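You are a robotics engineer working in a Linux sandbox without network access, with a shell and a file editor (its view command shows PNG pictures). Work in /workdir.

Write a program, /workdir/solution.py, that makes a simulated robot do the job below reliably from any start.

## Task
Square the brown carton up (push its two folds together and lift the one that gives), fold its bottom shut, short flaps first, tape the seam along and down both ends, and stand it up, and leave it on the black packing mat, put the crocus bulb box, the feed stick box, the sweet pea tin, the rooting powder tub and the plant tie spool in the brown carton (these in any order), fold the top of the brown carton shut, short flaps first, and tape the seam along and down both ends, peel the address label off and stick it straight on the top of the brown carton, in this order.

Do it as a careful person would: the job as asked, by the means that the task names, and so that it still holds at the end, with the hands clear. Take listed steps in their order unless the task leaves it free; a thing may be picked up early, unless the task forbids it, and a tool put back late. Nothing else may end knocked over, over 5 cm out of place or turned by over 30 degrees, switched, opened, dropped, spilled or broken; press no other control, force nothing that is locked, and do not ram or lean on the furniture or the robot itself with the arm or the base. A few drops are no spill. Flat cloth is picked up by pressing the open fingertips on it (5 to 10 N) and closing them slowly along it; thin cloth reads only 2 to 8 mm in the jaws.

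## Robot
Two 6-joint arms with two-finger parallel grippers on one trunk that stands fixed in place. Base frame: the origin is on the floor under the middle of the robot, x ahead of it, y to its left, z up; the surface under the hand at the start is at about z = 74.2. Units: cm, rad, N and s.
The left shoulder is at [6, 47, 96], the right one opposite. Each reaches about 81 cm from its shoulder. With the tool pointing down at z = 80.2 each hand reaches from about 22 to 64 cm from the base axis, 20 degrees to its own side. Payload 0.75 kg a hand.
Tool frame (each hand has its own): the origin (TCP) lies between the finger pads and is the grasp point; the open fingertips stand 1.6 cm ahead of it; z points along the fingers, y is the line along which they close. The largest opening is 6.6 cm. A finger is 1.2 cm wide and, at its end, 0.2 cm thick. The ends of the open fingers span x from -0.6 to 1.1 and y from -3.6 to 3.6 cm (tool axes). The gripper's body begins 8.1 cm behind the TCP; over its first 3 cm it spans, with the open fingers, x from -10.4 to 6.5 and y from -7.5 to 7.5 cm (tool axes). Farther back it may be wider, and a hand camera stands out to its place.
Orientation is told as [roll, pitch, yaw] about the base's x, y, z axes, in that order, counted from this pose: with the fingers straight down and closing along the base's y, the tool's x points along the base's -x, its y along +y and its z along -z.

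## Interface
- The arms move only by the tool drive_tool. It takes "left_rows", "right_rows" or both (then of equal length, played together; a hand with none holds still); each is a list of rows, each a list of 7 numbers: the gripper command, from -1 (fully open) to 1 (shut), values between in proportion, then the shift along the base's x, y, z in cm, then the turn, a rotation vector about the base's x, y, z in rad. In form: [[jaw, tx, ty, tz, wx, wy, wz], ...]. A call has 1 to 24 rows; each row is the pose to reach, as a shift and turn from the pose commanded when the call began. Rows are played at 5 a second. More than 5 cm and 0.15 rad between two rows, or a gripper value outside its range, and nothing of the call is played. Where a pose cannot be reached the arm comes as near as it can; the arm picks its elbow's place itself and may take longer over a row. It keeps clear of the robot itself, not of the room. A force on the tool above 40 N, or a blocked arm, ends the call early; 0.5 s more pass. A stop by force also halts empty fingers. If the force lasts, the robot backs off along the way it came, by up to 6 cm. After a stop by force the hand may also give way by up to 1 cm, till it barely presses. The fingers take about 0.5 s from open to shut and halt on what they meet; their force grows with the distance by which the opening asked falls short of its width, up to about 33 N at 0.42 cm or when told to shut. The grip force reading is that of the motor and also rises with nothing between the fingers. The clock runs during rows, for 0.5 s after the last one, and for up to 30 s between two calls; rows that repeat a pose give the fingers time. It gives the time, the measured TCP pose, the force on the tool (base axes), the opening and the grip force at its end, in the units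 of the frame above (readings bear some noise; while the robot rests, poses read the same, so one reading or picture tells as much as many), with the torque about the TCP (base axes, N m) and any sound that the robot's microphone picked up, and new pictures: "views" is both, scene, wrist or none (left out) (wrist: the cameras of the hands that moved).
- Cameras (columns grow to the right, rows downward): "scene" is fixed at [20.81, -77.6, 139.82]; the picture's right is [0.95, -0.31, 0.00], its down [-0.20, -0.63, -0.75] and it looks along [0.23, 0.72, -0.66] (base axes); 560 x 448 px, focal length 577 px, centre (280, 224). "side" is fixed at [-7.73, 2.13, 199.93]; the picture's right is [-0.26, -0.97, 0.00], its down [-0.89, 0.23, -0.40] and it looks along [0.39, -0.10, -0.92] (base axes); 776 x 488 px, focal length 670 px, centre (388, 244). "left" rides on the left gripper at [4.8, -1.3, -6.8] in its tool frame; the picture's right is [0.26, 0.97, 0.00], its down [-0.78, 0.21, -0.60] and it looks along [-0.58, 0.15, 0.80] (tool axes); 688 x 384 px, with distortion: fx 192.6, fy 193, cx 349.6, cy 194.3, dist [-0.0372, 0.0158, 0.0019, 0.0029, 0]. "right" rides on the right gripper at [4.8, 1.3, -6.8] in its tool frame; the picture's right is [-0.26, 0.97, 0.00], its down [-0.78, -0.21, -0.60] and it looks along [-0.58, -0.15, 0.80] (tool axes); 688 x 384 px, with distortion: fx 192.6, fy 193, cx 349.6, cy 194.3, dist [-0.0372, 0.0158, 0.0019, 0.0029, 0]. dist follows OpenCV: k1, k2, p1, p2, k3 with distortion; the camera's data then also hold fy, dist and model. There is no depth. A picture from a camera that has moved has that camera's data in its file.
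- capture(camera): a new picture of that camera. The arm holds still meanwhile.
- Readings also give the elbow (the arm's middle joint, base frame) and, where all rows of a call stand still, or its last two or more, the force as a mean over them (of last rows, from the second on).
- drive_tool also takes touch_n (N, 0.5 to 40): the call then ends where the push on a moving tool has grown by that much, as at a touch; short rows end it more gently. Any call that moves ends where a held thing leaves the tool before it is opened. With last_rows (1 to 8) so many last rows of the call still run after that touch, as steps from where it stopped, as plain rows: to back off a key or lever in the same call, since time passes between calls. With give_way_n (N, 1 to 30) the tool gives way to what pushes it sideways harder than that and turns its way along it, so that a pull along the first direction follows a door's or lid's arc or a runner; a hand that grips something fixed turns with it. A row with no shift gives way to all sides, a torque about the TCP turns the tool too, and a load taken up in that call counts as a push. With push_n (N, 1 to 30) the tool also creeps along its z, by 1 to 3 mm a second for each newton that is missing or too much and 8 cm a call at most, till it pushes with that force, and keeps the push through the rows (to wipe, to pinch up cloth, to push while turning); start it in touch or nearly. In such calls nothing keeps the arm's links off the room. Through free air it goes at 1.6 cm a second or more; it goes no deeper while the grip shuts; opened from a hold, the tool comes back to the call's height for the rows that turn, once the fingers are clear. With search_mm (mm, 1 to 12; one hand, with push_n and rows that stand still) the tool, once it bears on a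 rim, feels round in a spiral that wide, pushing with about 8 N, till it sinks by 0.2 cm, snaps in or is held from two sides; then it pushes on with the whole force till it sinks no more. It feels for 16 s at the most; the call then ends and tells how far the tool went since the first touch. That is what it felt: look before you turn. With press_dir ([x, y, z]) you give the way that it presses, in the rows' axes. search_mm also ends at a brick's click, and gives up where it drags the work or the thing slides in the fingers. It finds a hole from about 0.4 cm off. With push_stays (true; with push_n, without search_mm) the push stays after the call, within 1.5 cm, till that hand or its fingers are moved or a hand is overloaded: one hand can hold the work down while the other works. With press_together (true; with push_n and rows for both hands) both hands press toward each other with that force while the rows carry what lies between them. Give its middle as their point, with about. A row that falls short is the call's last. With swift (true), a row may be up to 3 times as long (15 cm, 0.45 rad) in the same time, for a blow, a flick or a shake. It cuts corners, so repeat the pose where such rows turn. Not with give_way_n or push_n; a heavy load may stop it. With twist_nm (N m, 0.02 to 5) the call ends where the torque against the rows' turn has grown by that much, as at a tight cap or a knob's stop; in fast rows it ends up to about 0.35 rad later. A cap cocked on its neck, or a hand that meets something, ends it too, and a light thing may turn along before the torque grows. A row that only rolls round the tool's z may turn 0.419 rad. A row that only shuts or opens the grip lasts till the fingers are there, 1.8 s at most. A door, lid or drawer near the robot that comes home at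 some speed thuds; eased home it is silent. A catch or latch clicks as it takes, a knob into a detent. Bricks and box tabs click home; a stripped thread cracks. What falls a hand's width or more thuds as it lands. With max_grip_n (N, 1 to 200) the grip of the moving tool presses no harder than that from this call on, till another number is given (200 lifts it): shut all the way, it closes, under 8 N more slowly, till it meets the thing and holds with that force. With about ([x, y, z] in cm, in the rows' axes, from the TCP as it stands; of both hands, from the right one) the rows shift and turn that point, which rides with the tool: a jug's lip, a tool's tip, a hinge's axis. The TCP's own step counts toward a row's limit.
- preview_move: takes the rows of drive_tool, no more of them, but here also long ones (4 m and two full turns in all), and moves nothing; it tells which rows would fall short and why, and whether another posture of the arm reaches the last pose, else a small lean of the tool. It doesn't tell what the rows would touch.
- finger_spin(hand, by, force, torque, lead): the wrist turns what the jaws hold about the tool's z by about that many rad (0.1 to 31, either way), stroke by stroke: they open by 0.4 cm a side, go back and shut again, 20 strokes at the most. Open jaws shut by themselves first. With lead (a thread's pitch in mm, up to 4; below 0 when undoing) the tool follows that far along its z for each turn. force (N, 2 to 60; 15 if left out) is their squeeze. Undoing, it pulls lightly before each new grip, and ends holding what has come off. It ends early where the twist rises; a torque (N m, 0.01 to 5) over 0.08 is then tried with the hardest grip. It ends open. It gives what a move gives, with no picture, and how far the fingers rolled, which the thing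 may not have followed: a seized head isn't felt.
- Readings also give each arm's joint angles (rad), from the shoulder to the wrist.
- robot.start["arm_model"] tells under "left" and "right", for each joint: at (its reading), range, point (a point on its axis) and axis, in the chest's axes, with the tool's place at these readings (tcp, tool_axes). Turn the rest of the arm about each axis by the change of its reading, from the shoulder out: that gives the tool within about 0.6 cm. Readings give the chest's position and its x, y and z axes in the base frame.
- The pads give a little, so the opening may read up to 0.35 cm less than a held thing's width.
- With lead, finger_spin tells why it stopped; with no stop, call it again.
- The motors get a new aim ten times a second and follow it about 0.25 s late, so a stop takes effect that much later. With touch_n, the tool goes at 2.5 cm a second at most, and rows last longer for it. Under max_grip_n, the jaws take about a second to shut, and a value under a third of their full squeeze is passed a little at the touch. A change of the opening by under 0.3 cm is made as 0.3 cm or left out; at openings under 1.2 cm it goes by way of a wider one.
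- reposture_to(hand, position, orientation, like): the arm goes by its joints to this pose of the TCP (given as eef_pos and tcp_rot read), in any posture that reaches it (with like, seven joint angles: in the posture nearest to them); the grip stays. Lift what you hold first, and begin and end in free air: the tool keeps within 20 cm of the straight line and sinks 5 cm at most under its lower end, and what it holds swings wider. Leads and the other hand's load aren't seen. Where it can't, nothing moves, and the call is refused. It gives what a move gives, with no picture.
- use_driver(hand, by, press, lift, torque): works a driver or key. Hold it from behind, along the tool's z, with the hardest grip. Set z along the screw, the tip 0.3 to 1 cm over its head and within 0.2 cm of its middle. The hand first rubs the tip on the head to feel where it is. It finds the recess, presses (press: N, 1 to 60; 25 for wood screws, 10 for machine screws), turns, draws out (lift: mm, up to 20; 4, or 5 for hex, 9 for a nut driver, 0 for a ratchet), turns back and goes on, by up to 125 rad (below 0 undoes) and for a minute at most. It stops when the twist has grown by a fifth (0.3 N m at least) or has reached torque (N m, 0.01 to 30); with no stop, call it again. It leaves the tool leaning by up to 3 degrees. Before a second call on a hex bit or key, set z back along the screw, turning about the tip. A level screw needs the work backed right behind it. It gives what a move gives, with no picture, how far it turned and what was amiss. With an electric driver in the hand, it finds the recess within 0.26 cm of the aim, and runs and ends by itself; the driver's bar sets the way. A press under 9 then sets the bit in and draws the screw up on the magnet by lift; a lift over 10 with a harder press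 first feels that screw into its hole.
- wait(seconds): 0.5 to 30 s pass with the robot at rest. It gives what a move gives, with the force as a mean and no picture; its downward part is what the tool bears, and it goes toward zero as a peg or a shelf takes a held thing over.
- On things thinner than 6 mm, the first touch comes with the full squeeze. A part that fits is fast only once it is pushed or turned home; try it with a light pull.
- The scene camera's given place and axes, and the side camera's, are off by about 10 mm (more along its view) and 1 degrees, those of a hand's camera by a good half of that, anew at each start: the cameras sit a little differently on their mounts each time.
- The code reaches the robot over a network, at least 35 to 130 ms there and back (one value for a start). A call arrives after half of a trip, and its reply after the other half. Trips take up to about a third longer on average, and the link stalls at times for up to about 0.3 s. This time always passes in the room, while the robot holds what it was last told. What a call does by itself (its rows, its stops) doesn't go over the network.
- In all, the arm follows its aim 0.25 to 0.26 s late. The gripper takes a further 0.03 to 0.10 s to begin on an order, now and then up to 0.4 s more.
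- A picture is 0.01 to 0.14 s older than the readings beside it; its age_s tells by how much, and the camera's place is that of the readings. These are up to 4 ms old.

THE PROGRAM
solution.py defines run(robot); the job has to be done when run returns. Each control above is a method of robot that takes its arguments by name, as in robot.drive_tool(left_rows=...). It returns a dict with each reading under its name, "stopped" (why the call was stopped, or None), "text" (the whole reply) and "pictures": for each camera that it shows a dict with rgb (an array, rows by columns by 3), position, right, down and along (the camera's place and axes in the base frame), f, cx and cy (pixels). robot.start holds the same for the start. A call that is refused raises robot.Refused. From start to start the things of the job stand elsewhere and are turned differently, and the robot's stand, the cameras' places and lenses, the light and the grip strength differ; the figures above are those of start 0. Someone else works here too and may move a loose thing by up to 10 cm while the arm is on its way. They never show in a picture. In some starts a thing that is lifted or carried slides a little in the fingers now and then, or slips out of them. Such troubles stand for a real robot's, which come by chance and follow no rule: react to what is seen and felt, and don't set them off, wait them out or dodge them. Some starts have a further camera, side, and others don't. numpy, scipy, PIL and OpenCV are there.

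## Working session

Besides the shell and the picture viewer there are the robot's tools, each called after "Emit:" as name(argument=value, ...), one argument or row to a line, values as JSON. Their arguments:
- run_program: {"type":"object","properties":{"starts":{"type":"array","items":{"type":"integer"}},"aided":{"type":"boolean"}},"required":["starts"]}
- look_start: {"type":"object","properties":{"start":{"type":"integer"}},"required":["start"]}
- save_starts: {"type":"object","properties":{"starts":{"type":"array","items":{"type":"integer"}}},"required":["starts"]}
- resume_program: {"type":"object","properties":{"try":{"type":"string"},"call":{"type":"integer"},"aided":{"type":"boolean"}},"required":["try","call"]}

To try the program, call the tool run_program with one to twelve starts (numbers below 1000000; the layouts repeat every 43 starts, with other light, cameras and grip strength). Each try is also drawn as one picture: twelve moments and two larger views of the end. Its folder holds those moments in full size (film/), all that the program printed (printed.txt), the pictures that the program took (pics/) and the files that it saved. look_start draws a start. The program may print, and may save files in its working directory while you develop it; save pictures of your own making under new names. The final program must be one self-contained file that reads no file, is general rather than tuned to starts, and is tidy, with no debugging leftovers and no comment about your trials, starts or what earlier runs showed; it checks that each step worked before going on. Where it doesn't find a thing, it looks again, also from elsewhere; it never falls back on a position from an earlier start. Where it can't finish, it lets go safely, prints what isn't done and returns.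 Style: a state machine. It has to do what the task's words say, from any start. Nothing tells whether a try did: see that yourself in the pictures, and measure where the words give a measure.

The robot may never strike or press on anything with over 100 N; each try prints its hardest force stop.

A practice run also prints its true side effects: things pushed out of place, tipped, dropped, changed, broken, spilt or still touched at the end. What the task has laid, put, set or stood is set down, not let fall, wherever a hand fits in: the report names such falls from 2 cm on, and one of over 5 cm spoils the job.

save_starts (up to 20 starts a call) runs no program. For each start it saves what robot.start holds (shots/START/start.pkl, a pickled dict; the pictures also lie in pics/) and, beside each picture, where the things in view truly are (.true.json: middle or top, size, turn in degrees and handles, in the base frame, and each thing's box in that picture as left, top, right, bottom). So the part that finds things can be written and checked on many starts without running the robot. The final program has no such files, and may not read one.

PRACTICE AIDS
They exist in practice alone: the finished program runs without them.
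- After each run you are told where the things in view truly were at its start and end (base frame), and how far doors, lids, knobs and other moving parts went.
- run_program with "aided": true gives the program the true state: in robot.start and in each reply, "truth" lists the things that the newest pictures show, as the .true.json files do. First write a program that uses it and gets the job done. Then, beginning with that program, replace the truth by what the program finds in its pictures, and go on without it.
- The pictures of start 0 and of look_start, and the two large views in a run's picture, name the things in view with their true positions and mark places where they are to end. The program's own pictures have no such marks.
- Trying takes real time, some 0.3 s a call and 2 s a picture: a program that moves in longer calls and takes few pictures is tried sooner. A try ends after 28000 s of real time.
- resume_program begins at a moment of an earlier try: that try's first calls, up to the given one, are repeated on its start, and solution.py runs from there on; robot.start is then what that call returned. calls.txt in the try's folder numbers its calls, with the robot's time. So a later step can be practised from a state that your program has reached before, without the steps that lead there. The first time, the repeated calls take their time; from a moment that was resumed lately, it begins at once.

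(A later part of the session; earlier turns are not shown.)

```bash
cd /workdir; cat src/70_job.py | sed -n 560,1042p
```

```text
        check(norm((thing.pose - before) * [1, 1, 0.1]) < 2.5, 'the %s has moved' % thing.name)

    def pick_up(self, arm, thing, grip):
        """Look at the thing from just above, take it and lift it."""
        robot = self.robot
        self.hover_over(arm, thing, grip)
        tip, tool = astride(thing, thing.place, *grip)[:2]
        robot.move(arm, (tip + 4 * Z, tool), (tip + 3 * Z,))
        robot.settle(arm)
        robot.move(arm, (tip,), step=1)
        robot.settle(arm, within=0.35, times=1)
        good_dbg('astride %s' % (grip,), arm, thing)
        check(arm.at[2] - tip[2] < 1, 'a finger has landed on the %s' % thing.name)
        if grip[2]:
            robot.move(arm, (tip - 0.03 * abs(grip[2]) * Z,), touching=True)
        robot.set_opening(arm, 0, rows=2)
        self.in_hand = arm, thing, (tip, tool)
        self.check_grip()
        del robot.room[thing.name]
        ends = np.outer([-1, 0, 1], np.cross(tool[:, 1], Z)) * (thing.size[0] - thing.size[1]) / 2
        arm.carried = np.c_[(thing.centre + ends - tip) @ tool + TIP, np.full(3, thing.size[1] / 2 + 0.2)]
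        robot.move(arm, (tip + HOVER * Z,), step=2)
        good_dbg('lifted', arm, thing)

    def check_grip(self):
        arm, thing, _ = self.in_hand
        check(-0.8 < arm.width - thing.size[1] < 0.6, 'the %s is not in the hand' % thing.name)

    def set_down(self, tip, tool, up=HOVER, width=None):
        """Carry the thing in the hand to above its place, lower it, let go and draw back."""
        robot, (arm, thing, _) = self.robot, self.in_hand
        robot.travel({arm: Goal(tip + up * Z, tool, 0)}, speed=0.8)
        if width is None:
            self.check_grip()
        robot.move(arm, (tip + 2.5 * Z,), step=2.5)
        robot.settle(arm)
        robot.move(arm, (tip + 0.1 * Z,), step=0.8, touching=True)
        good_dbg('set', arm, thing)
        if width is None:
            self.check_grip()
            check(arm.at[2] - tip[2] < 2, 'the %s does not go down to its place' % thing.name)
        robot.set_opening(arm, min(FULL_WIDTH, arm.width + 1.2), rows=2)
        self.in_hand = None
        arm.empty_hand()
        robot.move(arm, (tip + 3 * Z - 1.5 * tool[:, 1] * tool[2, 1],), step=1.5, touching=True)
        robot.move(arm, (tip + up * Z,), opening=FULL_WIDTH)
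        good_dbg('left', arm, thing)

    def bring(self, arm, thing, places):
        """Move a thing to the first of the places that will do. False if the arm has no way to."""
        plan = self.plan(arm, thing, places)
        if plan:
            grip, place, release = plan
            self.park(self.robot.other(arm))
            self.pick_up(arm, thing, grip)
            self.set_down(*astride(thing, place, *release)[:2])
            thing.pose, thing.base = place[:3], place[3]
            self.note(thing)
        return bool(plan)

    def look_for(self, thing):
        """Look all over the bench for one of the goods."""
        robot, views = self.robot, []
        for pose in (SURVEY[k] for k in (7, 4, 0, 5, 3, 1)):
            goals = {arm: survey_goal(arm, *pose) for arm in robot.arms}
            robot.travel({arm: goal for arm, goal in goals.items() if robot.clearance(arm, goal) > 2})
            views += self.eyes.look(*(SIGN if views else self.eyes.mounts))
            for thing.base in sorted({thing.base, TABLE_Z}, reverse=True) if len(views) > 5 else ():
                if self.see(thing, views):
                    return
        raise Failed('the %s is not to be seen' % thing.name)

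    def keep_out(self):
        """Where no goods may stand: round the carton's spot, and where goods pass from hand to hand."""
        return [Solid(at_height(self.spot, TABLE_Z), (33, 33, 20), round=True),
                Solid(self.stage, (13, 13, 20), round=True)]

    def is_in_the_way(self, thing):
        robot, zones = self.robot, self.keep_out()[:1 if thing is self.goods[0] else 2]
        if any(thing.solid().distance(at_height(zone.centre, thing.centre[2])) < zone.half[0] for zone in zones):
            return True
        others = [name for name in robot.room if name != thing.name]
        left, carton = self.left, self.carton
        if carton.flat and max(robot.clearance(left, self.at_fold(left, carton.pose, 0, 0.9, lean), others)
                               for lean in (2, 14)) < -0.2:
            return True
        robot.room['open carton'] = Carton(UPRIGHT_RIM, (*self.spot[:2], CLOSING_YAW, 0, 0, 0, SPLAYED, SPLAYED)).solid()
        loose = [other.name for other in self.goods]
        hemmed_in = not any(self.grips(left, thing, thing.place, 0.3, rolls=ROLLS[:3], skip=loose))
        del robot.room['open carton']
        return hemmed_in

    def free_places(self, thing, shunned):
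        """Places to the left of the mat that are clear of everything and far from the shunned things, the nearest first."""
        x, y = self.mat.pose[:2]
        solids = Solids(self.keep_out() + [other.solid() for other in self.goods if other is not thing]
                        + [Solid(other.centre, (2 * NEAR - 10, 2 * NEAR - 10, 20), round=True) for other in shunned])
        places = [vec(px, py, heading(vec(px, py) - self.left.true.shoulder[:2]), TABLE_Z)
                  for px in np.arange(x - 9, x + 19, 3) for py in np.arange(max(y + 31, 12), 50, 3)]
        places = [place for place in places if solids.distance(at_height(place, TABLE_Z + 1)) > thing.size[0] / 2 + 3.5]
        return sorted(places, key=lambda place: norm(place[:2] - thing.pose[:2]))

    def move_aside(self, thing, shunned=()):
        """Bring a thing to a free place; the right hand passes it on by way of the flat carton."""
        x, y = self.carton.pose[:2]
        return (self.bring(self.left, thing, self.free_places(thing, shunned))
                or self.carton.flat and thing.base == TABLE_Z
                and self.bring(self.right, thing, [vec(x - 3, min(y + 12, 0), yaw, MAT_Z + 1.1) for yaw in (90, 60)]))

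    def clear_round(self, thing):
        """Move aside one of the goods that hem a thing in."""
        gaps = {other: norm(other.centre - thing.centre) for other in self.goods if other is not thing}
        check(any(self.move_aside(other, [thing]) for other in sorted(gaps, key=gaps.get) if gaps[other] < NEAR),
              'no hand gets at the %s' % thing.name)

    def make_room(self):
        """Move aside the goods that will be in the way, or that no hand will get at once the carton stands."""
        in_the_way = sorted(filter(self.is_in_the_way, self.goods), key=lambda thing: (-thing.base, -thing.pose[1]))
        if not in_the_way:
            return 'square_up' if self.carton.flat else 'pack'
        if not any(map(self.move_aside, in_the_way)):
            self.clear_round(in_the_way[0])
        return 'make_room'

    def pack(self):
        """Put the next of the goods into the carton: the left hand brings it near, the right one puts it in."""
        right, carton, thing = self.right, self.carton, self.goods[0]
        pitches = (-15, -10, -20, -5, -25)
        grip = next(self.grips(right, thing, thing.place, 0.3, pitches), None)
        if grip is None:
            places = [vec(*(self.stage[:2] + way), yaw, TABLE_Z)
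                      for way in product((0, 2), (0, 2, -2, 4)) for yaw in (65, 50, 80)]
            places = [place for place in places if any(self.grips(right, thing, place, 0.9, pitches))]
            if not self.bring(self.left, thing, places):
                self.clear_round(thing)
            return 'pack'
        self.straighten()
        self.park(self.left)
        self.pick_up(right, thing, grip)
        across, up, roll = SLOTS[thing.name]
        slot = vec(*carton.at(0, across)[:2], carton.pose[2], FLOOR_Z + up)
        self.set_down(*astride(thing, slot, 0, grip[1], roll)[:2], up=20 - up)
        self.goods.pop(0)
        return 'pack' if self.goods else 'fold_short_flaps'

    # ------------------------------------------------------------------------ taping

    def rolling_up(self):
        """Stops for the roller's lower end while the gun, which is too heavy to lift flat, rolls upright on it."""
        lying, upright = frame(-Z, self.gun.axes[:, 0]), gun_tool(CLOSING_YAW, BALANCED) @ about(X, 5)
        shares = np.linspace(self.handle_roll() / 87, 1, 16)
        tools = [between((ZERO, lying), (ZERO, upright), share)[1] for share in shares]
        aside = np.clip(35 + self.gun.pose[1] - self.carton.pose[1], 0, 6) * np.clip(4 * (shares - shares[0]), 0, 1)
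        pressed = 0.7 * np.clip(np.arange(15, -1, -1) / 4, 0, 1)
        return [(at_height(self.gun.pose, TABLE_Z + 0.1 + 1.2 * norm(tool[:2, 2]) - down) - way * Y, tool)
                for tool, way, down in zip(tools, aside, pressed)]

    def handle_roll(self):
        """By how much the hand must roll at the gun's handle for the forearm to stay within its range."""
        def spare(roll):
            return min(0.05, margin(self.right.true.inverse(*self.at_handle(roll=roll), bend=-1)))
        return max((10.5, 12, 14, 16, 18), key=spare)

    def at_handle(self, up=0.0, ahead=0.0, roll=None):
        axes, roll = self.gun.axes, (roll or self.handle_roll()) + 0.3 * up
        return at_height(self.gun.pose, 76.1 + up) + axes @ vec(ahead - 18.6, 3.36, 0), axes @ about(X, roll) @ frame(-Z, X)

    def bend_right_wrist(self, bend):
        """Swing the wrist over to its other bend, at a place with free air all round."""
        tools = {1: DOWN, -1: about(X, 20) @ frame(-Z, X)}
        for place in (vec(36, -48, 95), vec(34, -54, 98), vec(38, -52, 101)):
            if self.right.bend != bend:
                self.robot.travel({self.right: Goal(place, tools[-bend], self.right.opening, ZERO)})
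                with suppress(Failed):
                    self.robot.reposture(self.right, place, tools[bend], bend)
        check(self.right.bend == bend, 'the right wrist does not swing over')

    def hover_over_gun(self):
        for up in (17, 21, 15, 19):
            before = self.gun.pose
            self.robot.travel({self.right: Goal(*self.at_handle(up, min(4, 76 - before[0])), FULL_WIDTH, ZERO)})
            views = self.eyes.look('right')
            seen = self.gun.track(views) or self.see(self.gun, views + self.eyes.look('scene'))
            self.note(self.gun)
            if seen and norm((self.gun.pose - before) * [1, 1, 0.2]) < 3:
                return
        raise Failed('the tape gun is not to be seen')

    def regrip(self):
        """Loosen the fingers on the gun, which stands balanced on its roller, and wriggle them deeper onto its handle."""
        robot, right = self.robot, self.right
        robot.set_opening(right, 3.2)
        right.point, right.load = vec(ROLLER[0], 0, -0.8), (0.001, ZERO)
        tool = gun_tool(CLOSING_YAW, BALANCED)
        low = max(0, (right.at - right.wanted) @ tool[:, 0] + 0.2)
        start, right.point = right.wanted - tool @ (right.point + low * X), ZERO
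        strokes = [(-0.6, 0.4), (0.6, 1), (-0.6, 1.4), (0.6, 1.3)] + 2 * [(-0.7, 1.2), (0.6, 1.2)]
        robot.move(right, *[(start + tool @ vec(along, 0, deeper), tool) for along, deeper in strokes],
                   (start + 1.2 * tool[:, 2], tool @ about(Y, 1.6)), step=0.7, touching=True)      # the gun has leant over
        robot.set_opening(right, 0, rows=2)
        right.point = ROLLER_END

    def take_gun(self):
        robot, right = self.robot, self.right
        self.bend_right_wrist(-1)
        self.hover_over_gun()
        robot.move(right, self.at_handle(6), opening=4.3)
        robot.move(right, self.at_handle(), step=1.2)
        robot.settle(right)
        robot.set_opening(right, 0, rows=2)
        dbg('gun')
        self.in_hand = right, self.gun, None
        self.gun_home = self.gun.pose if self.gun_home is None else self.gun_home
        check(1.6 < right.width < 3.3, 'the tape gun is not in the hand')
        del robot.room[self.gun.name]
        right.point, right.load = ROLLER_END, (0.003, ZERO)
        robot.move(right, *self.rolling_up(), touching=True)
        if right.width > 2.6 or norm(right.at - right.wanted) > 2.5:
            self.lay_gun_down()
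            raise Failed('the tape gun has twisted in the fingers')
        self.regrip()
        right.load, right.carried = (0.005, GUN_MIDDLE), GUN_BALLS
        robot.shift(right, 4.7 * Z)
        dbg('up')
        check(1.5 < right.width < 2.4, 'the tape gun has slid in the hand')
        self.seat_gun(0, -2, 0)

    def seat_gun(self, along, ahead, swivel):
        """Allow for how the gun sits in the fingers."""
        self.seat = about(Y, swivel)
        self.right.point = vec(along, 0, ahead) + self.seat @ ROLLER

    def lay_gun_down(self):
        """Roll the gun from its roller down onto its side, and let go."""
        robot, right = self.robot, self.right
        right.load = (0.003, ZERO)
        robot.move(right, *self.rolling_up()[::-1], touching=True)
        right.empty_hand()
        right.point = ZERO
        robot.move(right, self.at_handle(), step=1, touching=True)
        robot.set_opening(right, 4.3, rows=2)
        self.in_hand = None
        self.note(self.gun)
        robot.move(right, self.at_handle(7))

    def put_gun_back(self):
        """True if the gun then lies where it was found."""
        robot, right, gun = self.robot, self.right, self.gun
        gun.pose = self.gun_home
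        (place, tool), home = self.rolling_up()[-1], gun.centre
        robot.travel({right: Goal(place + 6.7 * Z, tool, 0, ROLLER_END)})
        robot.move(right, (place + 1.2 * Z,), step=1.5)
        self.lay_gun_down()
        self.hover_over_gun()
        return norm(gun.centre - home) < 3.8 and abs(wrap(gun.pose[2] - self.gun_home[2])) < 22

    def on_seam(self, s, up, tilt, down=0.0):
        """A stop for the roller's axle, at a place along the seam and above the carton's rim."""
        skew = (SKEW if self.carton.rim == UPTURNED_RIM else -SKEW) * (abs(s) > 12.3)
        return self.carton.at(s, 0, up), gun_tool(self.carton.pose[2] - skew, tilt) @ self.seat.T, -down * Z

    def roll(self, *stops):
        """Lead the roller through the stops. Gives how often tape was heard to come off the roll."""
        before = self.robot.sounds.count('rip')
        with suppress(FellShort):       # low over the robot's stand; the checks on the tape tell if it went far enough
            self.robot.move(self.right, *stops, step=1, touching=True)
        gun_dbg(self.carton)
        return self.robot.sounds.count('rip') - before

    def feel_end(self, end, up, tilt):
        """Creep up to an end wall till the roller is held back. Gives where along the seam it first touched."""
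        robot, right, lags = self.robot, self.right, []
        start = 14.7 - end / 2
        robot.move(right, *[self.on_seam(end * s, up, tilt) for s in (start + 0.8, start)], step=0.5, touching=True)
        for s in np.arange(start - 0.3, 10, -0.3):
            robot.move(right, self.on_seam(end * s, up, tilt), touching=True)
            lags.append(end * (right.at - right.wanted) @ self.carton.e)
            if lags[-1] > np.median(lags) + 0.45:
                print('#lags', s, np.round(np.array(lags) * 10).astype(int))
                return s + lags[-1] - np.median(lags)
        raise Failed('the roller finds no end wall')

    def tape_end(self, end, first, last):
        """Roll along an end wall from one (height, tilt) to another, gently, for the push twists the gun in the fingers."""
        carton = self.carton
        carton.pose[:2] += end * (self.feel_end(end, *first) - 12.4) * carton.e[:2]

        def on_wall(force, share=0.0, turn=0.0):
            place, tool, _ = self.on_seam(end * 12.4, *(first + (last - first) * share))
            return place, about(Z, turn) @ tool, -end * force * carton.e

        def stroke(force, turn):
            print('#stroke', end, force, turn)
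            return self.roll(*[on_wall(force + 0.6 * share, share, turn) for share in np.linspace(0, 1, 6)])

        force = 3.0
        if end > 0:
            self.roll(self.on_seam(13.1, *first), on_wall(0))
            for force in np.arange(2.8, 7, 0.6):
                self.roll(on_wall(force), on_wall(force))
                if 'rip' in self.robot.sounds:
                    break
            check('rip' in self.robot.sounds, 'the tape does not catch')
        check(any(stroke(force + more, turn) for more, turn in STROKES), 'the tape does not stick to an end wall')
        self.roll(on_wall(0, 1))

    def tape_seam(self):
        """Lay the tape up one end wall, along the seam and down the other wall, and tear it off over the blade."""
        robot, left, right, carton = self.robot, self.left, self.right, self.carton

        def roll(*stops):
            return self.roll(*[self.on_seam(*stop) for stop in stops])

        def goal(*stop):
            return Goal(*self.on_seam(*stop)[:2], 0, right.point)

        def steepest(s, up, tilts, room):
            return max(tilts, key=lambda tilt: min(room, robot.clearance(right, goal(s, up, tilt), ['carton'])))

        hold, side = carton.at(1, 4, 0.55), azimuth(carton.pose[2] + 122)
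        robot.travel({right: goal(16, 4, -10)})
        along, ahead, swivel = self.gun.seat(self.eyes.look('left'), right)
        check(abs(swivel) < 4.5 + self.attempt / 2, 'the tape gun sits askew in the hand')
        self.seat_gun(along, ahead, swivel)
        first = steepest(15, -4.2, range(-50, -5, 5), 0.4)
        robot.travel({right: goal(15, -4, first)})
        robot.settle(right)
        robot.sounds = ''
        self.tape_end(1, vec(-3.1, first), vec(0.8, first))
        roll((14.1, 0.8, first), (14.1, 3.5, -15), (11, 3.5, -10))
        _, ahead, swivel = self.gun.seat(self.eyes.look('left'), right)
        self.seat_gun(along, ahead, swivel)
        roll((9.5, 3.3, -10), (9.4, 2.3, -10), (9.4, 1.8, -10, 8), (9.4, 1.8, -10, 8))
        rips = roll((3, 1.8, -5, 8))
        check(norm(right.at - right.wanted) < 1.5, 'the roller does not get round the corner')
        robot.move(left, (None, None, ZERO), (left.wanted + 3 * Z - carton.e,))
        robot.travel({left: Goal(hold + 7 * side + 2.5 * Z, leaning(side, 58, -Z), 0)})
        rips += roll((-3.5, 1.8, 10, 8), (-9, 1.7, 25, 8))
        robot.move(left, (hold + 1.5 * Z,))
        robot.move(left, (hold, None, -16 * Z), touching=True)
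        corner, last = (steepest(-14, up, range(70, 57, -2), 0.9) for up in (-0.9, -4.6))
        dbg('tilt %d %d %d' % (first, corner, last))
        rips += roll((-12.3, 1.4, 30, 6), (-13.6, 1, 36, 5), (-14.4, 0.2, 50), (-14.8, -0.5, corner))
        check(rips > 3, 'the tape does not stick along the seam')
        self.seat_gun(along, ahead + 0.25, swivel + 2)   # the pull of the tape turns the gun in the fingers
        self.tape_end(-1, vec(-0.6, corner), vec(-4.3, last))
        roll((-19, -4.5, 45), (-22, 5, 23))
        check(robot.sounds.count('snap') == 1, 'the tape is not cut in one piece')

    # ------------------------------------------------------------------------ the label

    def slide_over(self):
        """Slide the carton to the left of the mat, out of the way to the label."""
        self.locate(self.carton)
        x, y = self.mat.pose[:2]
        self.slide_carton(vec(np.clip(40, x - 1, x + 1.5), y + 11, 15))
        return 'put_label_on'

    def put_label_on(self):
        carton, label = self.carton, self.label
        if not self.label_is_off:
            self.peel_label()
        self.robot.travel({self.right: Goal(carton.at(-1.5, 0, 12), label_tool(carton.pose[2]), 0)}, speed=0.5)
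        pose, quality = label.refine(self.eyes.look('scene'), label.pose, 0.3)
        print('#label', pose, quality)
        self.label_is_off = quality < 1 or norm((pose - label.pose)[:2]) > 1.5
        check(self.label_is_off, 'the label is still on its feeder')
        self.lay_label()
        return 'press_label'

    def peel_label(self):
        """Pinch the label's free end and peel it off its feeder."""
        robot, left, right, label = self.robot, self.left, self.right, self.label
        right.empty_hand()
        self.locate(label, [right])
        self.bend_right_wrist(-1)
        ahead = label.axes[:, 0]
        pinch = at_height(label.centre - 3.6 * ahead, label.base + label.size[2] - 0.15)
        tool = max((label_tool(label.pose[2], dip) for dip in (22, 28, 34)),
                   key=lambda tool: min(0.8, robot.clearance(right, Goal(pinch - 2 * ahead, tool, 3), ['feeder', 'label'])))
        robot.travel({right: Goal(pinch - 5 * ahead + Z, tool, 3), left: self.on_label(3, 8, 8, 0)})
        robot.move(right, (pinch - 2.5 * ahead,), step=1.5)
        robot.settle(right)
        robot.move(right, (pinch,), step=0.7, touching=True)
        robot.set_opening(right, 0, rows=2)
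        good_dbg('pinched', right, label, 'right')
        robot.move(right, *[(pinch - back * ahead + up * Z,) for back, up in ((6, 6), (10, 9), (10, 14))], step=0.8)
        good_dbg('peeled', right, label, 'right', 'scene')
        right.carried, self.label_is_off = LABEL_BALLS, True

    def lay_label(self):
        """Lay the label along the seam, pin it with the left hand and let go."""
        robot, left, right, carton, label = self.robot, self.left, self.right, self.carton, self.label
        robot.move(right, (carton.at(-1.5, 0, 8.4),), step=1.5)
        robot.settle(right)
        good_dbg('over', right, label, 'right', 'left')
        robot.rows_per_call = 8
        robot.move(right, *[(carton.at(s, 0, up),) for s, up in ((-1.5, 5.4), (-2.6, 3.4), (-3.4, 1.6))], step=0.7)
        good_dbg('laid', right, label, 'left')
        robot.move(left, self.on_label(3, 0, 2.5)[:2])
        robot.move(left, (carton.at(3, 0, 0.5),), (None, None, -8 * Z), step=1, touching=True)
        robot.set_opening(right, 1.3, rows=2)
        right.empty_hand()
        label.pose, label.base = carton.pose[:3].copy(), carton.rim + 0.4 - label.size[2]
        for place, step in ((-8.4, 0, 1.6), 0.6), ((-9, 0, 8), 3), ((-9, -6, 15), 3):
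            with suppress(Failed):
                robot.move(right, (carton.at(*place),), step=step, touching=True)
        good_dbg('out', right, label, 'left')

    def on_label(self, s, n, up, opening=3.2):
        carton = self.carton
        return Goal(carton.at(s, n, up), leaning(carton.n, 42, -carton.n), opening)

    def press_label(self):
        """Dab the label down all over with the left fingertips."""
        robot, left, carton, label = self.robot, self.left, self.carton, self.label
        robot.move(left, (None, None, ZERO), (left.wanted + 2 * Z,))
        robot.move(left, self.on_label(3, 0, 3)[:2], opening=3.2)
        before = label.centre
        for along, across in product((3.2, -3.2), (0, 2.7, -2.7)):
            place = at_height(before, carton.rim + 0.5) + label.axes @ vec(along, across, 0)
            robot.move(left, (place + 2 * Z,), (place,), (None, None, -8 * Z), step=1.5, touching=True)
            robot.move(left, (None, None, ZERO), (place + 2.5 * Z,), step=1.5)
            good_dbg('dab', left, label)
        self.locate(label, [left])
        check(norm(label.centre - before) < 1.3, 'the label is not pressed down all over')
        check(abs(wrap(label.pose[2] - carton.pose[2], 180)) < 8, 'the label is not straight')
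        return 'done'

    # ------------------------------------------------------------------------ troubles

    def draw_back(self, arm):
        """Bring a hand out of touch, the way it came and up."""
        with suppress(Failed):
            self.robot.move(arm, (None, None, ZERO), touching=True)
        if arm.width > 0.2 and not (self.in_hand and self.in_hand[0] is arm):
            self.robot.set_opening(arm, max(arm.width, 4))
        for length, way in product((12, 7, 3), (2 * Z - arm.tool[:, 2], Z, -arm.tool[:, 2])):
            end = Goal(arm.wanted + unit(way) * np.clip(97 - arm.wanted[2], 0.1, length), arm.goal[1], arm.width, arm.point)
            if self.robot.clearance(arm, end, set(self.robot.room) - {'planter'}) > 1:
                with suppress(Failed):
                    return self.robot.move(arm, end[:2], step=1.5)

    def free_hands(self):
        """Draw the hands back, and put what one of them holds back where it was."""
        for arm in self.right, self.left:
            self.draw_back(arm)
        if self.in_hand:
            arm, thing, taken = self.in_hand
            if thing is self.gun and arm.width > 1:
                self.put_gun_back()
            elif arm.width > 1:
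                self.set_down(*taken, width=arm.width)
            self.in_hand = None
            arm.empty_hand()
            self.note(thing)
        if not self.label_is_off:
            self.bend_right_wrist(1)
            self.park(self.left, self.right)
            for arm in self.robot.arms:
                self.robot.reposture(arm, arm.p + Z, arm.tool, 1)

    def step(self, state):
        """Run a state and give the next one. After a trouble, free the hands and try again."""
        for self.attempt in range(TRIES):
            try:
                return getattr(self, state)()
            except Failed as trouble:
                print('%s: %s' % (state, trouble))
            for _ in range(2):
                with suppress(Failed):
                    self.free_hands()
                    break
        raise Failed('it did not work in %d tries' % TRIES)


def run(robot):
    job, state = Job(robot), 'survey'
    try:
        while state != 'done':
            state = job.step(state)
    except (Failed, robot.Refused) as trouble:
        print('Not done: %s and all after it (%s).' % (state.replace('_', ' '), trouble))
```

```bash
cd /workdir; grep -n -E "^==|seat|stroke|lags|reach|^[a-z_]+:|STOP|MOVED|held|tilt " runs/218_start160/log.txt | grep -v "tilt[0-9]" | cut -c1-220 | head -120
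```

```text
1:== #0 t0 r0 survey
2:== #28 t28 r208 make_room
8:== #48 t86 r231 make_room
14:== #65 t112 r246 make_room
20:== #80 t134 r255 make_room
21:== #80 t134 r255 square_up
24:== #127 t196 r289 stand_on_top
25:== #139 t224 r305 fold_short_flaps
27:  #149 STOP stopped in row 1 (right hand): the held thing left the tool; the commanded pose is now the measured one
28:  #152 MOVED brown carton by [ 1.  -0.7 -0.2 -3.   1. ] in fold_short_flaps>fold_short_flap
30:  #162 STOP stopped in row 1 (right hand): the held thing left the tool; the commanded pose is now the measured one
31:  #165 MOVED brown carton by [-0.7  0.7  0.   3.   0. ] in fold_short_flaps>fold_short_flap
33:== #170 t278 r344 seal
35:#flap 6:F4.2/4.4@1,L5.5 18:F6.6/7.1@11,L5.8 30:F8.3/8.0@26,L6.1   #186 MOVED brown carton by [-0.8 -0.5  0.   1.   0. ] in seal>fold_long_flaps>fold_long_flaps
37:#194 held [-0.1  0.1  0.6] _[45.1 -5.8 86.8] y136 t90 bbf90 bw92 fbf90 lbf95 lw87 rbf96 rw87
40:#215 seat L0.7 x0.0 z-2.0 w1.85
41:#lags 12.099999999999994 [0 0 0 0 1 4 7]
43:#stroke 1 4.3 0
45:#231 seat L1.1 x0.0 z-2.0 w1.82
50:#lags 13.099999999999994 [-1 -2 -1 -1 -1  2  5]
51:#stroke -1 4.5 0
52:#stroke -1 5.1 2.7
53:#stroke -1 5.1 5.4
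54:#stroke -1 5.1 -2.7
55:#stroke -1 6.0 0
56:#stroke -1 5.5 -5
57:seal: the tape does not stick to an end wall
63:#301 held [0.1 0.  0.6] _[45.4 -5.3 86.8] y136 t90 bbf90 bw92 fbf90 lbf95 lw87 rbf95 rtf0 rw87
66:#322 seat L1.0 x0.0 z-2.1 w1.82
67:#lags 12.399999999999995 [-2 -2 -2 -1  2  4]
69:#stroke 1 5.5 0
71:#340 seat L-0.1 x0.0 z-2.2 w1.79
76:#lags 13.399999999999995 [ 0 -1 -1  1  4  6]
77:#stroke -1 4.5 0
78:#stroke -1 5.1 2.7
81:== #360 t590 r576 put_gun_away
83:== #373 t620 r595 check_tape
85:#reach [array([], dtype=float64), array([5.1])]
86:== #382 t633 r605 turn_over
88:== #395 t665 r627 open_top
91:== #410 t688 r645 swing_round
93:== #424 t709 r658 pack
99:== #439 t737 r674 pack
101:  #446 MOVED feed stick box by [ 3.7  5.1 -0.1  7.   1. ] in pick_up>hover_over>travel
103:pack: the feed stick box has moved
104:  #448 MOVED feed stick box by [0.9 1.2 0.  0.  0. ] in free_hands>draw_back
110:== #471 t784 r704 pack
117:== #495 t822 r730 pack
123:== #511 t844 r740 pack
130:== #535 t882 r764 pack
136:== #550 t906 r777 pack
143:== #574 t945 r805 pack
149:== #591 t968 r817 pack
156:== #614 t1004 r838 pack
162:== #631 t1029 r850 pack
169:== #655 t1066 r873 fold_short_flaps
171:  #665 STOP stopped in row 1 (right hand): the held thing left the tool; the commanded pose is now the measured one
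172:  #668 MOVED brown carton by [ 0.7 -0.5 -0.4  3.   0. ] in fold_short_flaps>fold_short_flap
175:== #686 t1121 r909 seal
176:#flap -31:F2.6/1.8@-33,L6.0 -14:F3.9/2.7@-14,L6.1 3:F4.9/3.2@4,L6.5 20:F5.4/4.5@18,L6.3 38:F6.5/6.0@34,L6.3 55:F6.9/6.7@50,L6.3 72:F9.1/9.3@67,L6.1   #697 MOVED brown carton by [-0.8 -0.7  0.   1.   0. ] in seal>fold
179:#710 held [-0.2 -0.1  0.4] _[ 34.1 -16.3  79.4] y132 t90 bbf90 btf90 bw92 ftf90 ltf95 lw87 rbf89 rtf92 rw87
182:#729 seat L-0.3 x0.0 z-2.1 w1.85
183:#lags 12.399999999999995 [-4 -3 -3 -2  0  4]
185:#stroke 1 4.3 0
187:#745 seat L0.1 x0.0 z-2.0 w1.82
192:#lags 13.699999999999996 [-3 -3 -3  0  3]
193:#stroke -1 4.5 0
194:#stroke -1 5.1 2.7
195:#stroke -1 5.1 5.4
196:#stroke -1 5.1 -2.7
197:#stroke -1 6.0 0
198:#stroke -1 5.5 -5
199:seal: the tape does not stick to an end wall
205:#812 held [-0.  -0.1  0.4] _[ 34.1 -16.3  79.4] y132 t90 btf90 bw92 ftf90 ltf95 lw87 rtf92 rw87
208:#833 seat L0.2 x0.0 z-2.2 w1.82
209:#lags 12.099999999999994 [-1 -1 -1 -1  0  3  6]
211:#stroke 1 4.9 0
213:#851 seat L1.3 x0.0 z-2.2 w1.82
218:#lags 13.399999999999995 [-2 -3 -2 -2  1  4]
219:#stroke -1 4.5 0
220:#stroke -1 5.1 2.7
221:#stroke -1 5.1 5.4
222:#stroke -1 5.1 -2.7
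223:#stroke -1 6.0 0
224:#stroke -1 5.5 -5
225:seal: the tape does not stick to an end wall
231:#919 held [ 0.1 -0.1  0.4] _[ 34.2 -16.3  79.4] y132 t90 btf90 bw92 ftf90 ltf95 lw87 rtf92 rw87
234:#940 seat L4.8 x0.0 z-2.4 w1.76
235:#lags 12.699999999999996 [-2 -2 -1  1  4]
237:#stroke 1 4.3 0
240:#954 seat L5.4 x0.0 z-2.3 w1.76
244:#lags 13.699999999999996 [-3 -2  0  3  6]
245:#stroke -1 4.5 0
246:#stroke -1 5.1 2.7
247:#stroke -1 5.1 5.4
248:#stroke -1 5.1 -2.7
249:#stroke -1 6.0 0
250:#stroke -1 5.5 -5
251:seal: the tape does not stick to an end wall
257:#1021 held [-0.  -0.1  0.4] _[ 34.2 -16.3  79.4] y132 t90 btf90 bw92 ftf90 ltf95 lw87 rtf92 rw87
260:#1040 seat L2.0 x0.0 z-2.6 w1.74
261:#lags 12.399999999999995 [-2 -2 -3 -1  2  5]
263:#stroke 1 5.5 0
265:#1058 seat L1.1 x0.0 z-2.6 w1.71
270:#lags 13.699999999999996 [-2 -3 -1  1  4]
271:#stroke -1 4.5 0
274:== #1076 t1800 r1391 put_gun_away
276:== #1090 t1830 r1405 check_tape
278:#reach [array([], dtype=float64), array([5.1])]
279:== #1099 t1845 r1413 slide_over
282:== #1112 t1868 r1429 put_label_on
290:== #1139 t1918 r1457 press_label
```

```bash
cd /workdir; for s in 153 158 164 165 166 167 168 169 170; do echo "--- $s"; grep -E "seat|stroke|reach|^[a-z_]+:|STOP.*row [2-9]|^end" runs/218_start$s/log.txt | cut -c1-120 | tr '\n' '|' | sed 's/#stroke //g'; echo; done; ls runs/218_start167 runs/218_start167/pics | head -80
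```

```text
--- 153
#161 seat L2.7 x0.0 z-2.4 w1.80|1 4.3 0|1 4.9 2.7|#176 seat L-1.1 x0.0 z-2.5 w1.78|-1 4.5 0|#reach [array([], dtype=float64), array([5.1])]|pack: the plant tie spool has moved|#569 seat L0.8 x0.0 z-2.4 w1.74|1 5.5 0|#586 seat L1.5 x0.0 z-2.6 w1.74|-1 4.5 0|#reach [array([], dtype=float64), array([5.1, 5.1])]|end #691 t1183 real 989|
--- 158
make_room: the crocus bulb box has moved|make_room: the crocus bulb box has moved|#219 seat L3.9 x0.0 z-2.5 w1.75|1 4.3 0|#233 seat L3.7 x0.0 z-2.5 w1.75|-1 4.5 0|#reach [array([], dtype=float64), array([5.1])]|#587 seat L1.3 x0.0 z-2.3 w1.82|1 4.3 0|#603 seat L1.4 x0.0 z-2.4 w1.78|-1 4.5 0|#reach [array([], dtype=float64), array([5.1, 5.1])]|end #706 t1213 real 941|
--- 164
#191 seat L0.5 x0.0 z-1.4 w2.02|1 4.3 0|#208 seat L-1.0 x0.0 z-1.3 w2.02|-1 4.5 0|#reach [array([], dtype=float64), array([5.1])]|  #381 STOP stopped in row 3 (left hand): the held thing left the tool; the commanded pose is now the measured one|pack: an arm was stopped (stopped in row 3 (left hand): the held thing left the tool; the commanded pose is now the meas|#582 seat L2.7 x0.0 z-2.0 w1.83|1 4.9 0|#598 seat L2.9 x0.0 z-2.0 w1.83|-1 4.5 0|#reach [array([], dtype=float64), array([5.1, 5.1])]|end #706 t1234 real 974|
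--- 165
#220 seat L6.3 x0.0 z-3.1 w1.61|seal: the tape gun sits askew in the hand|#289 seat L-0.5 x0.0 z-1.9 w1.86|1 4.9 0|#305 seat L-0.8 x0.0 z-2.0 w1.86|-1 4.5 0|#reach [array([], dtype=float64), array([5.1, 1.1])]|pack: the crocus bulb box has moved|pack: the crocus bulb box has moved|#677 seat L-2.2 x0.0 z-2.2 w1.89|1 4.3 0|#695 seat L-1.2 x0.0 z-2.4 w1.86|-1 4.5 0|#reach [array([], dtype=float64), array([5.1])]|end #801 t1320 real 1061|
--- 166
#197 seat L3.1 x0.0 z-2.4 w1.78|1 5.5 0|#213 seat L3.7 x0.0 z-2.5 w1.74|-1 4.5 0|#reach [array([], dtype=float64), array([5.1, 5.1])]|pack: the crocus bulb box has moved|#607 seat L-2.1 x0.0 z-2.1 w1.85|1 4.9 0|#625 seat L-1.4 x0.0 z-2.0 w1.83|-1 4.5 0|#reach [array([], dtype=float64), array([5.1, 5.1, 5.1])]|end #732 t1246 real 998|
--- 167
#196 seat L7.2 x0.0 z-1.9 w1.71|seal: the tape gun sits askew in the hand|  #266 STOP stopped in row 8 (right hand): the held thing left the tool; the commanded pose is now the measured one|seal: an arm was stopped (stopped in row 8 (right hand): the held thing left the tool; the commanded pose is now the mea|seal: the tape gun is not in the hand|seal: the tape gun is not in the hand|end #381 t595 real 551|
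--- 168
#208 seat L-0.6 x0.0 z-1.9 w1.85|1 5.5 0|#225 seat L-1.5 x0.0 z-2.0 w1.85|-1 4.5 0|#reach [array([], dtype=float64), array([], dtype=float64)]|pack: the feed stick box has moved|#620 seat L1.1 x0.0 z-2.0 w1.85|1 4.3 0|#637 seat L1.9 x0.0 z-2.0 w1.84|-1 4.5 0|#reach [array([], dtype=float64), array([5.1])]|end #747 t1241 real 988|
--- 169
#176 seat L2.9 x0.0 z-2.4 w1.74|1 4.3 0|#191 seat L2.3 x0.0 z-2.5 w1.74|-1 4.5 0|#reach [array([5.1]), array([5.1, 5.1])]|pack: the feed stick box has moved|#575 seat L3.3 x0.0 z-2.6 w1.69|1 4.3 0|#589 seat L3.1 x0.0 z-2.6 w1.69|-1 4.5 0|#reach [array([5.1]), array([5.1, 5.1])]|end #693 t1180 real 957|
--- 170
square_up: a finger slipped over a fold|#200 seat L2.3 x-0.6 z-0.6 w2.18|1 4.9 0|#217 seat L2.2 x-0.3 z-0.7 w2.19|-1 4.5 0|#reach [array([5.1]), array([], dtype=float64)]|pack: the feed stick box has moved|#605 seat L-1.3 x0.0 z-2.1 w1.74|1 4.3 0|#622 seat L-1.2 x0.0 z-2.2 w1.74|-1 4.5 0|#reach [array([4.3]), array([5.1])]|end #731 t1252 real 1017|
runs/218_start167:
calls.txt
film
film.png
fit031_sweet.png
fit049_sweet.png
fit068_carton.png
fit108_carton.png
fit125_carton.png
fit138_carton.png
fit151_carton.png
fit179_carton.png
fit183_tape.png
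fit210_tape.png
fit212_tape.png
fit222_carton.png
fit250_carton.png
fit254_tape.png
fit281_carton.png
fit309_carton.png
fit313_tape.png
fit333_carton.png
fit361_carton.png
fit365_tape.png
fit367_tape.png
log.txt
pics
printed.txt
solution.py
states.pkl
times.pkl

runs/218_start167/pics:
000_left.json
000_left.png
000_right.json
000_right.png
000_scene.json
000_scene.png
000_side.json
000_side.png
004_left.json
004_left.png
005_right.json
005_right.png
008_left.json
008_left.png
009_right.json
009_right.png
011_left.json
011_left.png
012_right.json
012_right.png
015_left.json
015_left.png
016_right.json
016_right.png
018_left.json
018_left.png
019_right.json
019_right.png
022_left.json
022_left.png
023_right.json
023_right.png
025_left.json
025_left.png
026_right.json
026_right.png
029_left.json
029_left.png
030_right.json
030_right.png
031_scene.json
031_scene.png
032_side.json
032_side.png
036_right.json
036_right.png
059_left.json
```

```bash
cd /workdir; sed -n 38,82p runs/218_start160/log.txt | cut -c1-260; for s in 153 158 164 165 166 168 169 170; do echo "--- $s"; grep -E "lags|tilt [-0-9]" runs/218_start$s/log.txt | cut -c1-70; done
```

```text
#198 see carton [ 39.6 -10.6 -44.1   1.5  90.   90.  101.9  90. ] q1.5 moved 0.2 carton off [ 0.6 -0.4  0.1]_[45.1 -5.8 86.8] y136 t90 bbf90 bw92 fbf90 ftf2 lbf95 rbf96 rtf0 rw87
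#202 see tape gun [ 62.  -39.7   5.2] q1.1 moved 0.1 None
#215 seat L0.7 x0.0 z-2.0 w1.85
#lags 12.099999999999994 [0 0 0 0 1 4 7]
  #227 heard rip
#stroke 1 4.3 0
  #228 heard rip
#231 seat L1.1 x0.0 z-2.0 w1.82
  #232 heard rip
  #233 heard rrip
  #236 heard rrrip
  #239 heard rip
#lags 13.099999999999994 [-1 -2 -1 -1 -1  2  5]
#stroke -1 4.5 0
#stroke -1 5.1 2.7
#stroke -1 5.1 5.4
#stroke -1 5.1 -2.7
#stroke -1 6.0 0
#stroke -1 5.5 -5
seal: the tape does not stick to an end wall
  #258 heard snap
#267 see tape gun [ 62.2 -39.9   6. ] q1.5 moved 0.3 None
#277 see carton [ 39.5 -11.  -44.1   1.8  90.   90.   86.7  80. ] q1.5 moved 1.1 carton off [0.5 0.1 0.1]_[45.2 -5.7 86.8] y136 t90 bbf90 bw92 fbf90 lbf95 lw87 rbf95 rtf0 rw87
#flap 24:F3.2/2.5@22,L6.2 34:F4.7/3.8@31,L6.3 43:F6.0/5.5@40,L6.2 52:F6.7/6.3@49,L6.0 62:F7.3/6.8@59,L5.8 71:F8.9/8.1@70,L5.5 80:F10.4/8.2@87,L4.9 90:F12.0/11.3@88,L5.2
#flap 24:F3.9/0.5@39,L6.6 34:F2.7/0.5@40,L6.4 43:F2.7/0.5@48,L6.6 52:F2.7/0.6@55,L6.4 62:F3.4/1.3@65,L6.3 71:F6.7/3.0@81,L6.4 80:F9.9/6.9@88,L6.4 90:F12.0/11.3@88,L6.4
#301 held [0.1 0.  0.6] _[45.4 -5.3 86.8] y136 t90 bbf90 bw92 fbf90 lbf95 lw87 rbf95 rtf0 rw87
#305 see carton [ 39.6 -10.6 -43.6   2.   90.   90.  101.9  90. ] q1.4 moved 0.4 carton off [ 0.4  0.1 -0.4]_[45.4 -5.3 86.8] y136 t90 bbf90 btf-1 bw92 fbf90 lbf95 rbf95 rtf0 rw87
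#309 see tape gun [ 62.3 -39.9   5.9] q1.6 moved 0.1 None
#322 seat L1.0 x0.0 z-2.1 w1.82
#lags 12.399999999999995 [-2 -2 -2 -1  2  4]
  #336 heard rip
#stroke 1 5.5 0
  #337 heard rip
#340 seat L-0.1 x0.0 z-2.2 w1.79
  #341 heard rip
  #342 heard rrip
  #345 heard rrrrip
  #348 heard rip
#lags 13.399999999999995 [ 0 -1 -1  1  4  6]
#stroke -1 4.5 0
#stroke -1 5.1 2.7
  #357 heard rip
  #359 heard snap
== #360 t590 r576 put_gun_away
#371 see tape gun [ 62.2 -40.8   2.2] q1.4 moved 1.1 None
--- 153
#lags 12.699999999999996 [-3 -3 -1  2  5]
#lags 13.699999999999996 [-2 -2 -1  1  3]
#lags 12.399999999999995 [-2 -1 -2 -1  1  4]
#lags 13.399999999999995 [-3 -3 -4 -1  1  4]
--- 158
#lags 12.699999999999996 [-2 -3 -2  1  4]
#lags 13.699999999999996 [-2 -2  0  2  5]
#lags 12.399999999999995 [-2 -2 -2 -2  1  4]
#lags 13.399999999999995 [-4 -5 -4 -3  0  3]
--- 164
#lags 12.099999999999994 [-2 -1 -2 -2 -1  2  5]
#lags 13.099999999999994 [-2 -1 -2 -2 -1  1  4]
#lags 12.099999999999994 [-2 -2 -2 -1 -1  3  6]
#lags 13.699999999999996 [-2 -3 -2  1  3]
--- 165
#lags 12.699999999999996 [-2 -2 -1  0  3]
#lags 13.399999999999995 [-2 -2 -2 -2  1  4]
#lags 11.499999999999993 [-1 -1 -1 -1 -1  0 -1  2  5]
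#lags 12.499999999999993 [-2 -2 -2 -2 -3 -2 -2  0  3]
--- 166
#lags 12.699999999999996 [-3 -3 -3  0  3]
#lags 13.699999999999996 [-2 -3  0  3  5]
#lags 11.799999999999994 [-2 -1 -1 -2 -1  0  3  6]
#lags 12.799999999999994 [-3 -4 -4 -4 -3 -2  1  3]
--- 168
#lags 12.399999999999995 [-1 -1 -1 -1  2  5]
#lags 13.399999999999995 [-3 -4 -4 -3  0  3]
#lags 12.099999999999994 [-2 -2 -2 -1 -1  1  3]
#lags 13.099999999999994 [-4 -3 -3 -3 -3  0  3]
--- 169
#lags 12.699999999999996 [ 0 -1 -1  2  5]
#lags 13.699999999999996 [-2 -3 -1  2  5]
#lags 12.699999999999996 [-2 -2 -2  1  3]
#lags 13.699999999999996 [-3 -2  1  4  7]
--- 170
#lags 12.399999999999995 [-2 -2 -2  0  3  6]
#lags 13.399999999999995 [-3 -2 -2 -1  1  4]
#lags 12.099999999999994 [-1  0 -1 -1 -1  2  5]
#lags 13.399999999999995 [-2 -3 -3 -2  1  3]
```

```bash
cd /workdir; sed -n 180,275p runs/218_start160/log.txt | grep -v "#flap" | cut -c1-200; cat tmp/look2.py; cat mk
```

```text
#714 see carton [ 39.3 -10.9 -47.7  -3.6  90.   90.   86.4  90. ] q1.6 moved 0.1 carton off [ 0.6  0.1 -0.3]_[ 34.1 -16.3  79.4] y132 t90 btf90 bw92 ftf90 lbf89 ltf95 lw87 rbf89 rtf92 rw87
#718 see tape gun [ 62.2 -40.9   2.1] q1.6 moved 0.1 None
#729 seat L-0.3 x0.0 z-2.1 w1.85
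#lags 12.399999999999995 [-4 -3 -3 -2  0  4]
  #741 heard rip
#stroke 1 4.3 0
  #742 heard rip
#745 seat L0.1 x0.0 z-2.0 w1.82
  #746 heard rip
  #747 heard rrip
  #750 heard rrrrip
  #753 heard rip
#lags 13.699999999999996 [-3 -3 -3  0  3]
#stroke -1 4.5 0
#stroke -1 5.1 2.7
#stroke -1 5.1 5.4
#stroke -1 5.1 -2.7
#stroke -1 6.0 0
#stroke -1 5.5 -5
seal: the tape does not stick to an end wall
  #767 heard snap
#778 see tape gun [ 62.  -40.1   4.6] q1.5 moved 0.5 None
#788 see carton [ 39.4 -10.9 -47.6  -3.3  90.   90.   52.9  75. ] q1.5 moved 1.3 carton off [ 0.5  0.1 -0.4]_[ 34.1 -16.3  79.4] y132 t90 btf90 bw92 ftf90 ltf95 lw87 rtf92 rw87
#812 held [-0.  -0.1  0.4] _[ 34.1 -16.3  79.4] y132 t90 btf90 bw92 ftf90 ltf95 lw87 rtf92 rw87
#816 see carton [ 39.4 -10.9 -47.6  -3.3  90.   90.   52.8  90. ] q1.7 moved 0.0 carton off [ 0.5  0.1 -0.4]_[ 34.1 -16.3  79.4] y132 t90 btf90 bw92 ftf90 ltf95 lw87 rtf92 rw87
#820 see tape gun [ 62.1 -40.2   4.4] q1.6 moved 0.0 None
#833 seat L0.2 x0.0 z-2.2 w1.82
#lags 12.099999999999994 [-1 -1 -1 -1  0  3  6]
  #847 heard rip
#stroke 1 4.9 0
  #848 heard rip
#851 seat L1.3 x0.0 z-2.2 w1.82
  #852 heard rip
  #853 heard rrip
  #856 heard rrrip
  #859 heard rip
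#lags 13.399999999999995 [-2 -3 -2 -2  1  4]
#stroke -1 4.5 0
#stroke -1 5.1 2.7
#stroke -1 5.1 5.4
#stroke -1 5.1 -2.7
#stroke -1 6.0 0
#stroke -1 5.5 -5
seal: the tape does not stick to an end wall
  #874 heard snap
#885 see tape gun [ 62.3 -40.7   4.1] q1.5 moved 1.1 None
#895 see carton [ 39.4 -10.9 -47.6  -3.1  90.   90.   52.9  76.2] q1.5 moved 1.2 carton off [ 0.5  0.1 -0.4]_[ 34.1 -16.3  79.4] y132 t90 btf90 bw92 ftf90 ltf95 lw87 rtf92 rw87
#919 held [ 0.1 -0.1  0.4] _[ 34.2 -16.3  79.4] y132 t90 btf90 bw92 ftf90 ltf95 lw87 rtf92 rw87
#923 see carton [ 39.4 -10.9 -47.8  -3.8  90.   90.   52.6  90. ] q1.7 moved 0.0 carton off [ 0.6  0.2 -0.2]_[ 34.2 -16.3  79.4] y132 t90 btf90 bw92 ftf90 ltf95 lw87 rtf92 rw87
#927 see tape gun [ 62.4 -40.7   4.1] q1.4 moved 0.1 None
#940 seat L4.8 x0.0 z-2.4 w1.76
#lags 12.699999999999996 [-2 -2 -1  1  4]
  #950 heard rip
#stroke 1 4.3 0
  #951 heard rip
  #952 heard rip
#954 seat L5.4 x0.0 z-2.3 w1.76
  #955 heard rip
  #956 heard rrip
  #959 heard rrrip
#lags 13.699999999999996 [-3 -2  0  3  6]
#stroke -1 4.5 0
#stroke -1 5.1 2.7
#stroke -1 5.1 5.4
#stroke -1 5.1 -2.7
#stroke -1 6.0 0
#stroke -1 5.5 -5
seal: the tape does not stick to an end wall
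  #976 heard snap
#987 see tape gun [ 61.6 -41.8  -2.3] q1.3 moved 2.1 None
#997 see carton [ 39.4 -10.9 -47.6  -3.2  90.   90.   62.8  47.2] q1.3 moved 1.1 carton off [ 0.5  0.1 -0.4]_[ 34.2 -16.3  79.4] y132 t90 btf90 bw92 ftf90 ltf95 lw87 rtf92 rw87
#1021 held [-0.  -0.1  0.4] _[ 34.2 -16.3  79.4] y132 t90 btf90 bw92 ftf90 ltf95 lw87 rtf92 rw87
#1025 see carton [ 39.4 -10.9 -47.6  -3.4  90.   90.   60.7  90. ] q1.8 moved 0.0 carton off [ 0.5  0.2 -0.4]_[ 34.2 -16.3  79.4] y132 t90 btf90 bw92 ftf90 ltf95 lw87 rtf92 rw87
#1029 see tape gun [ 61.6 -42.   -3.2] q1.6 moved 0.2 None
#1040 seat L2.0 x0.0 z-2.6 w1.74
#lags 12.399999999999995 [-2 -2 -3 -1  2  5]
  #1054 heard rip
#stroke 1 5.5 0
  #1055 heard rip
#1058 seat L1.1 x0.0 z-2.6 w1.71
  #1059 heard rip
  #1060 heard rrip
  #1063 heard rrrrip
  #1066 heard rip
#lags 13.699999999999996 [-2 -3 -1  1  4]
#stroke -1 4.5 0
  #1073 heard rrip
  #1075 heard snap
== #1076 t1800 r1391 put_gun_away
#1088 see tape gun [ 62.4 -40.2   5.5] q1.5 moved 0.7 None
def x_ends(self,name):
    robot,c=self.robot,self.carton; ims=[]
    for arm,s in ((self.right,1),(self.left,-1))[bool(self.in_hand):]:
        t=c.at(11.3*s,0,-3); goals=[]
        for dip,turn,roll,d in product((30,45,20,55),(0,30,-30),(-X,-Z,Y,-Y,X),(20,25)):
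            sight=-(s*azimuth(c.pose[2]+turn)*cos(dip)+Z*sin(dip))
            g=Goal(t-d*sight,frame(sight,roll)@about(Y,15),point=self.eyes.mounts[arm.side][0])
            if robot.clearance(arm,g)>2.5: goals.append(g); break
        if not goals: print('no view',s); ims.append(np.zeros((300,300,3),np.uint8)); continue
        try: robot.travel({arm:goals[0]})
        except Failed as e: print('no view',e); ims.append(np.zeros((300,300,3),np.uint8)); continue
        v=self.eyes.look(arm.side)[0]
        u,w=v.pixels(t[None])[0].astype(int); im=cv2.copyMakeBorder(v.rgb[:,:,::-1].copy(),200,200,200,200,0)
        ims.append(cv2.resize(im[w+115:w+285,u+115:u+285],(300,300),interpolation=cv2.INTER_CUBIC))
    cv2.imwrite(name,np.hstack(ims))
_ct=Job.check_tape
def check_tape(self):
    nxt=_ct(self); x_ends(self,'ends_%s.png'%{'turn_over':'bottom','slide_over':'top','seal':'short%d'%LINK.n}[nxt]); return nxt
Job.check_tape=check_tape
def x_seal(self):
    self.attempt=0
_fl=Job.fold_long_flaps
def fold_long_flaps(self):
    _fl(self); L=self.left; print('#%d held'%LINK.n,L.at-L.wanted,carton_truth())
Job.fold_long_flaps=fold_long_flaps
_seat=TapeGun.seat
def seat(views,arm):
    r=_seat(views,arm); print('#%d seat L%.1f x%.1f z%.1f w%.2f'%(LINK.n,-r[2],r[0],r[1],arm.width)); return r
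TapeGun.seat=staticmethod(seat)
_step=Job.step
def step(self,state):
    global TRIES
    TRIES=4 if state=='seal' else 8
    return _step(self,state)
Job.step=step
#!/usr/bin/env python3
# mk [-r RUN[,RUN] STATE[:k]|CALL] [NAME=value ...] [files...]
import sys,pickle,os,py_compile,glob
os.chdir('/workdir'); a=sys.argv[1:]; res={}
if a and a[0]=='-r':
    for run in sorted(r for p in a[1].split(',') for r in glob.glob('runs/%s*'%p)):
        if not os.path.exists(run+'/states.pkl'): continue
        S=pickle.load(open(run+'/states.pkl','rb')); name,_,k=a[2].partition(':')
        hits=[n for n,v in S.items() if v[0]==name or str(n)==name]
        for n in (hits if k=='*' else hits[int(k or 0):int(k or 0)+1]): res[S[n][1]]=S[n][2]; print(run[5:],n,end='; ')
    a=a[3:]
opt=dict(COUNT=999,STOP=None,FIRST=None,SIDE=False,QUIET=False,DUMP=False,ARMS='lr',FLAPS='')
for x in a:
    if '=' in x: k,v=x.split('=',1); opt[k]=int(v) if v.isdigit() else v
src=''.join(open(f).read() for f in sorted(glob.glob('src/*.py'))+[x for x in a if '=' not in x])
src+='\n'+''.join('%s=%r\n'%kv for kv in opt.items())+'RESUME=%r\n'%res+open('dev2/wrap.py').read()
open('solution.py','w').write(src); py_compile.compile('solution.py',doraise=True)
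```

```bash
cd /workdir; ls runs/218_start160/pics | grep png | awk -F_ '($1>255 && $1<280) || ($1>765 && $1<792) || ($1>872&&$1<897)' | tr '\n' ' '; ls runs/218_start160/*.png | grep -v fit; python3 - <<'E'
import cv2,numpy as np,glob,os
rows=[]
for s in (153,158,160,164,165,166,168,169,170):
    ims=[]
    for n in ('bottom','top'):
        p='runs/218_start%d/ends_%s.png'%(s,n)
        im=cv2.imread(p) if os.path.exists(p) else np.zeros((300,600,3),np.uint8)
        if im.shape[1]<600: im=np.hstack([im,np.zeros((300,600-im.shape[1],3),np.uint8)])
        im=cv2.resize(im,(400,200)); cv2.putText(im,'%d %s'%(s,n),(3,14),0,0.5,(0,255,255),1); ims.append(im)
    rows.append(np.hstack(ims))
rows.append(np.zeros_like(rows[0]))
cv2.imwrite('tmp/ends218.png',np.hstack([np.vstack(rows[:5]),np.vstack(rows[5:])]))
E
```

```text
261_left.png 773_left.png 789_left.png 879_left.png runs/218_start160/ends_bottom.png
runs/218_start160/ends_top.png
runs/218_start160/film.png
```

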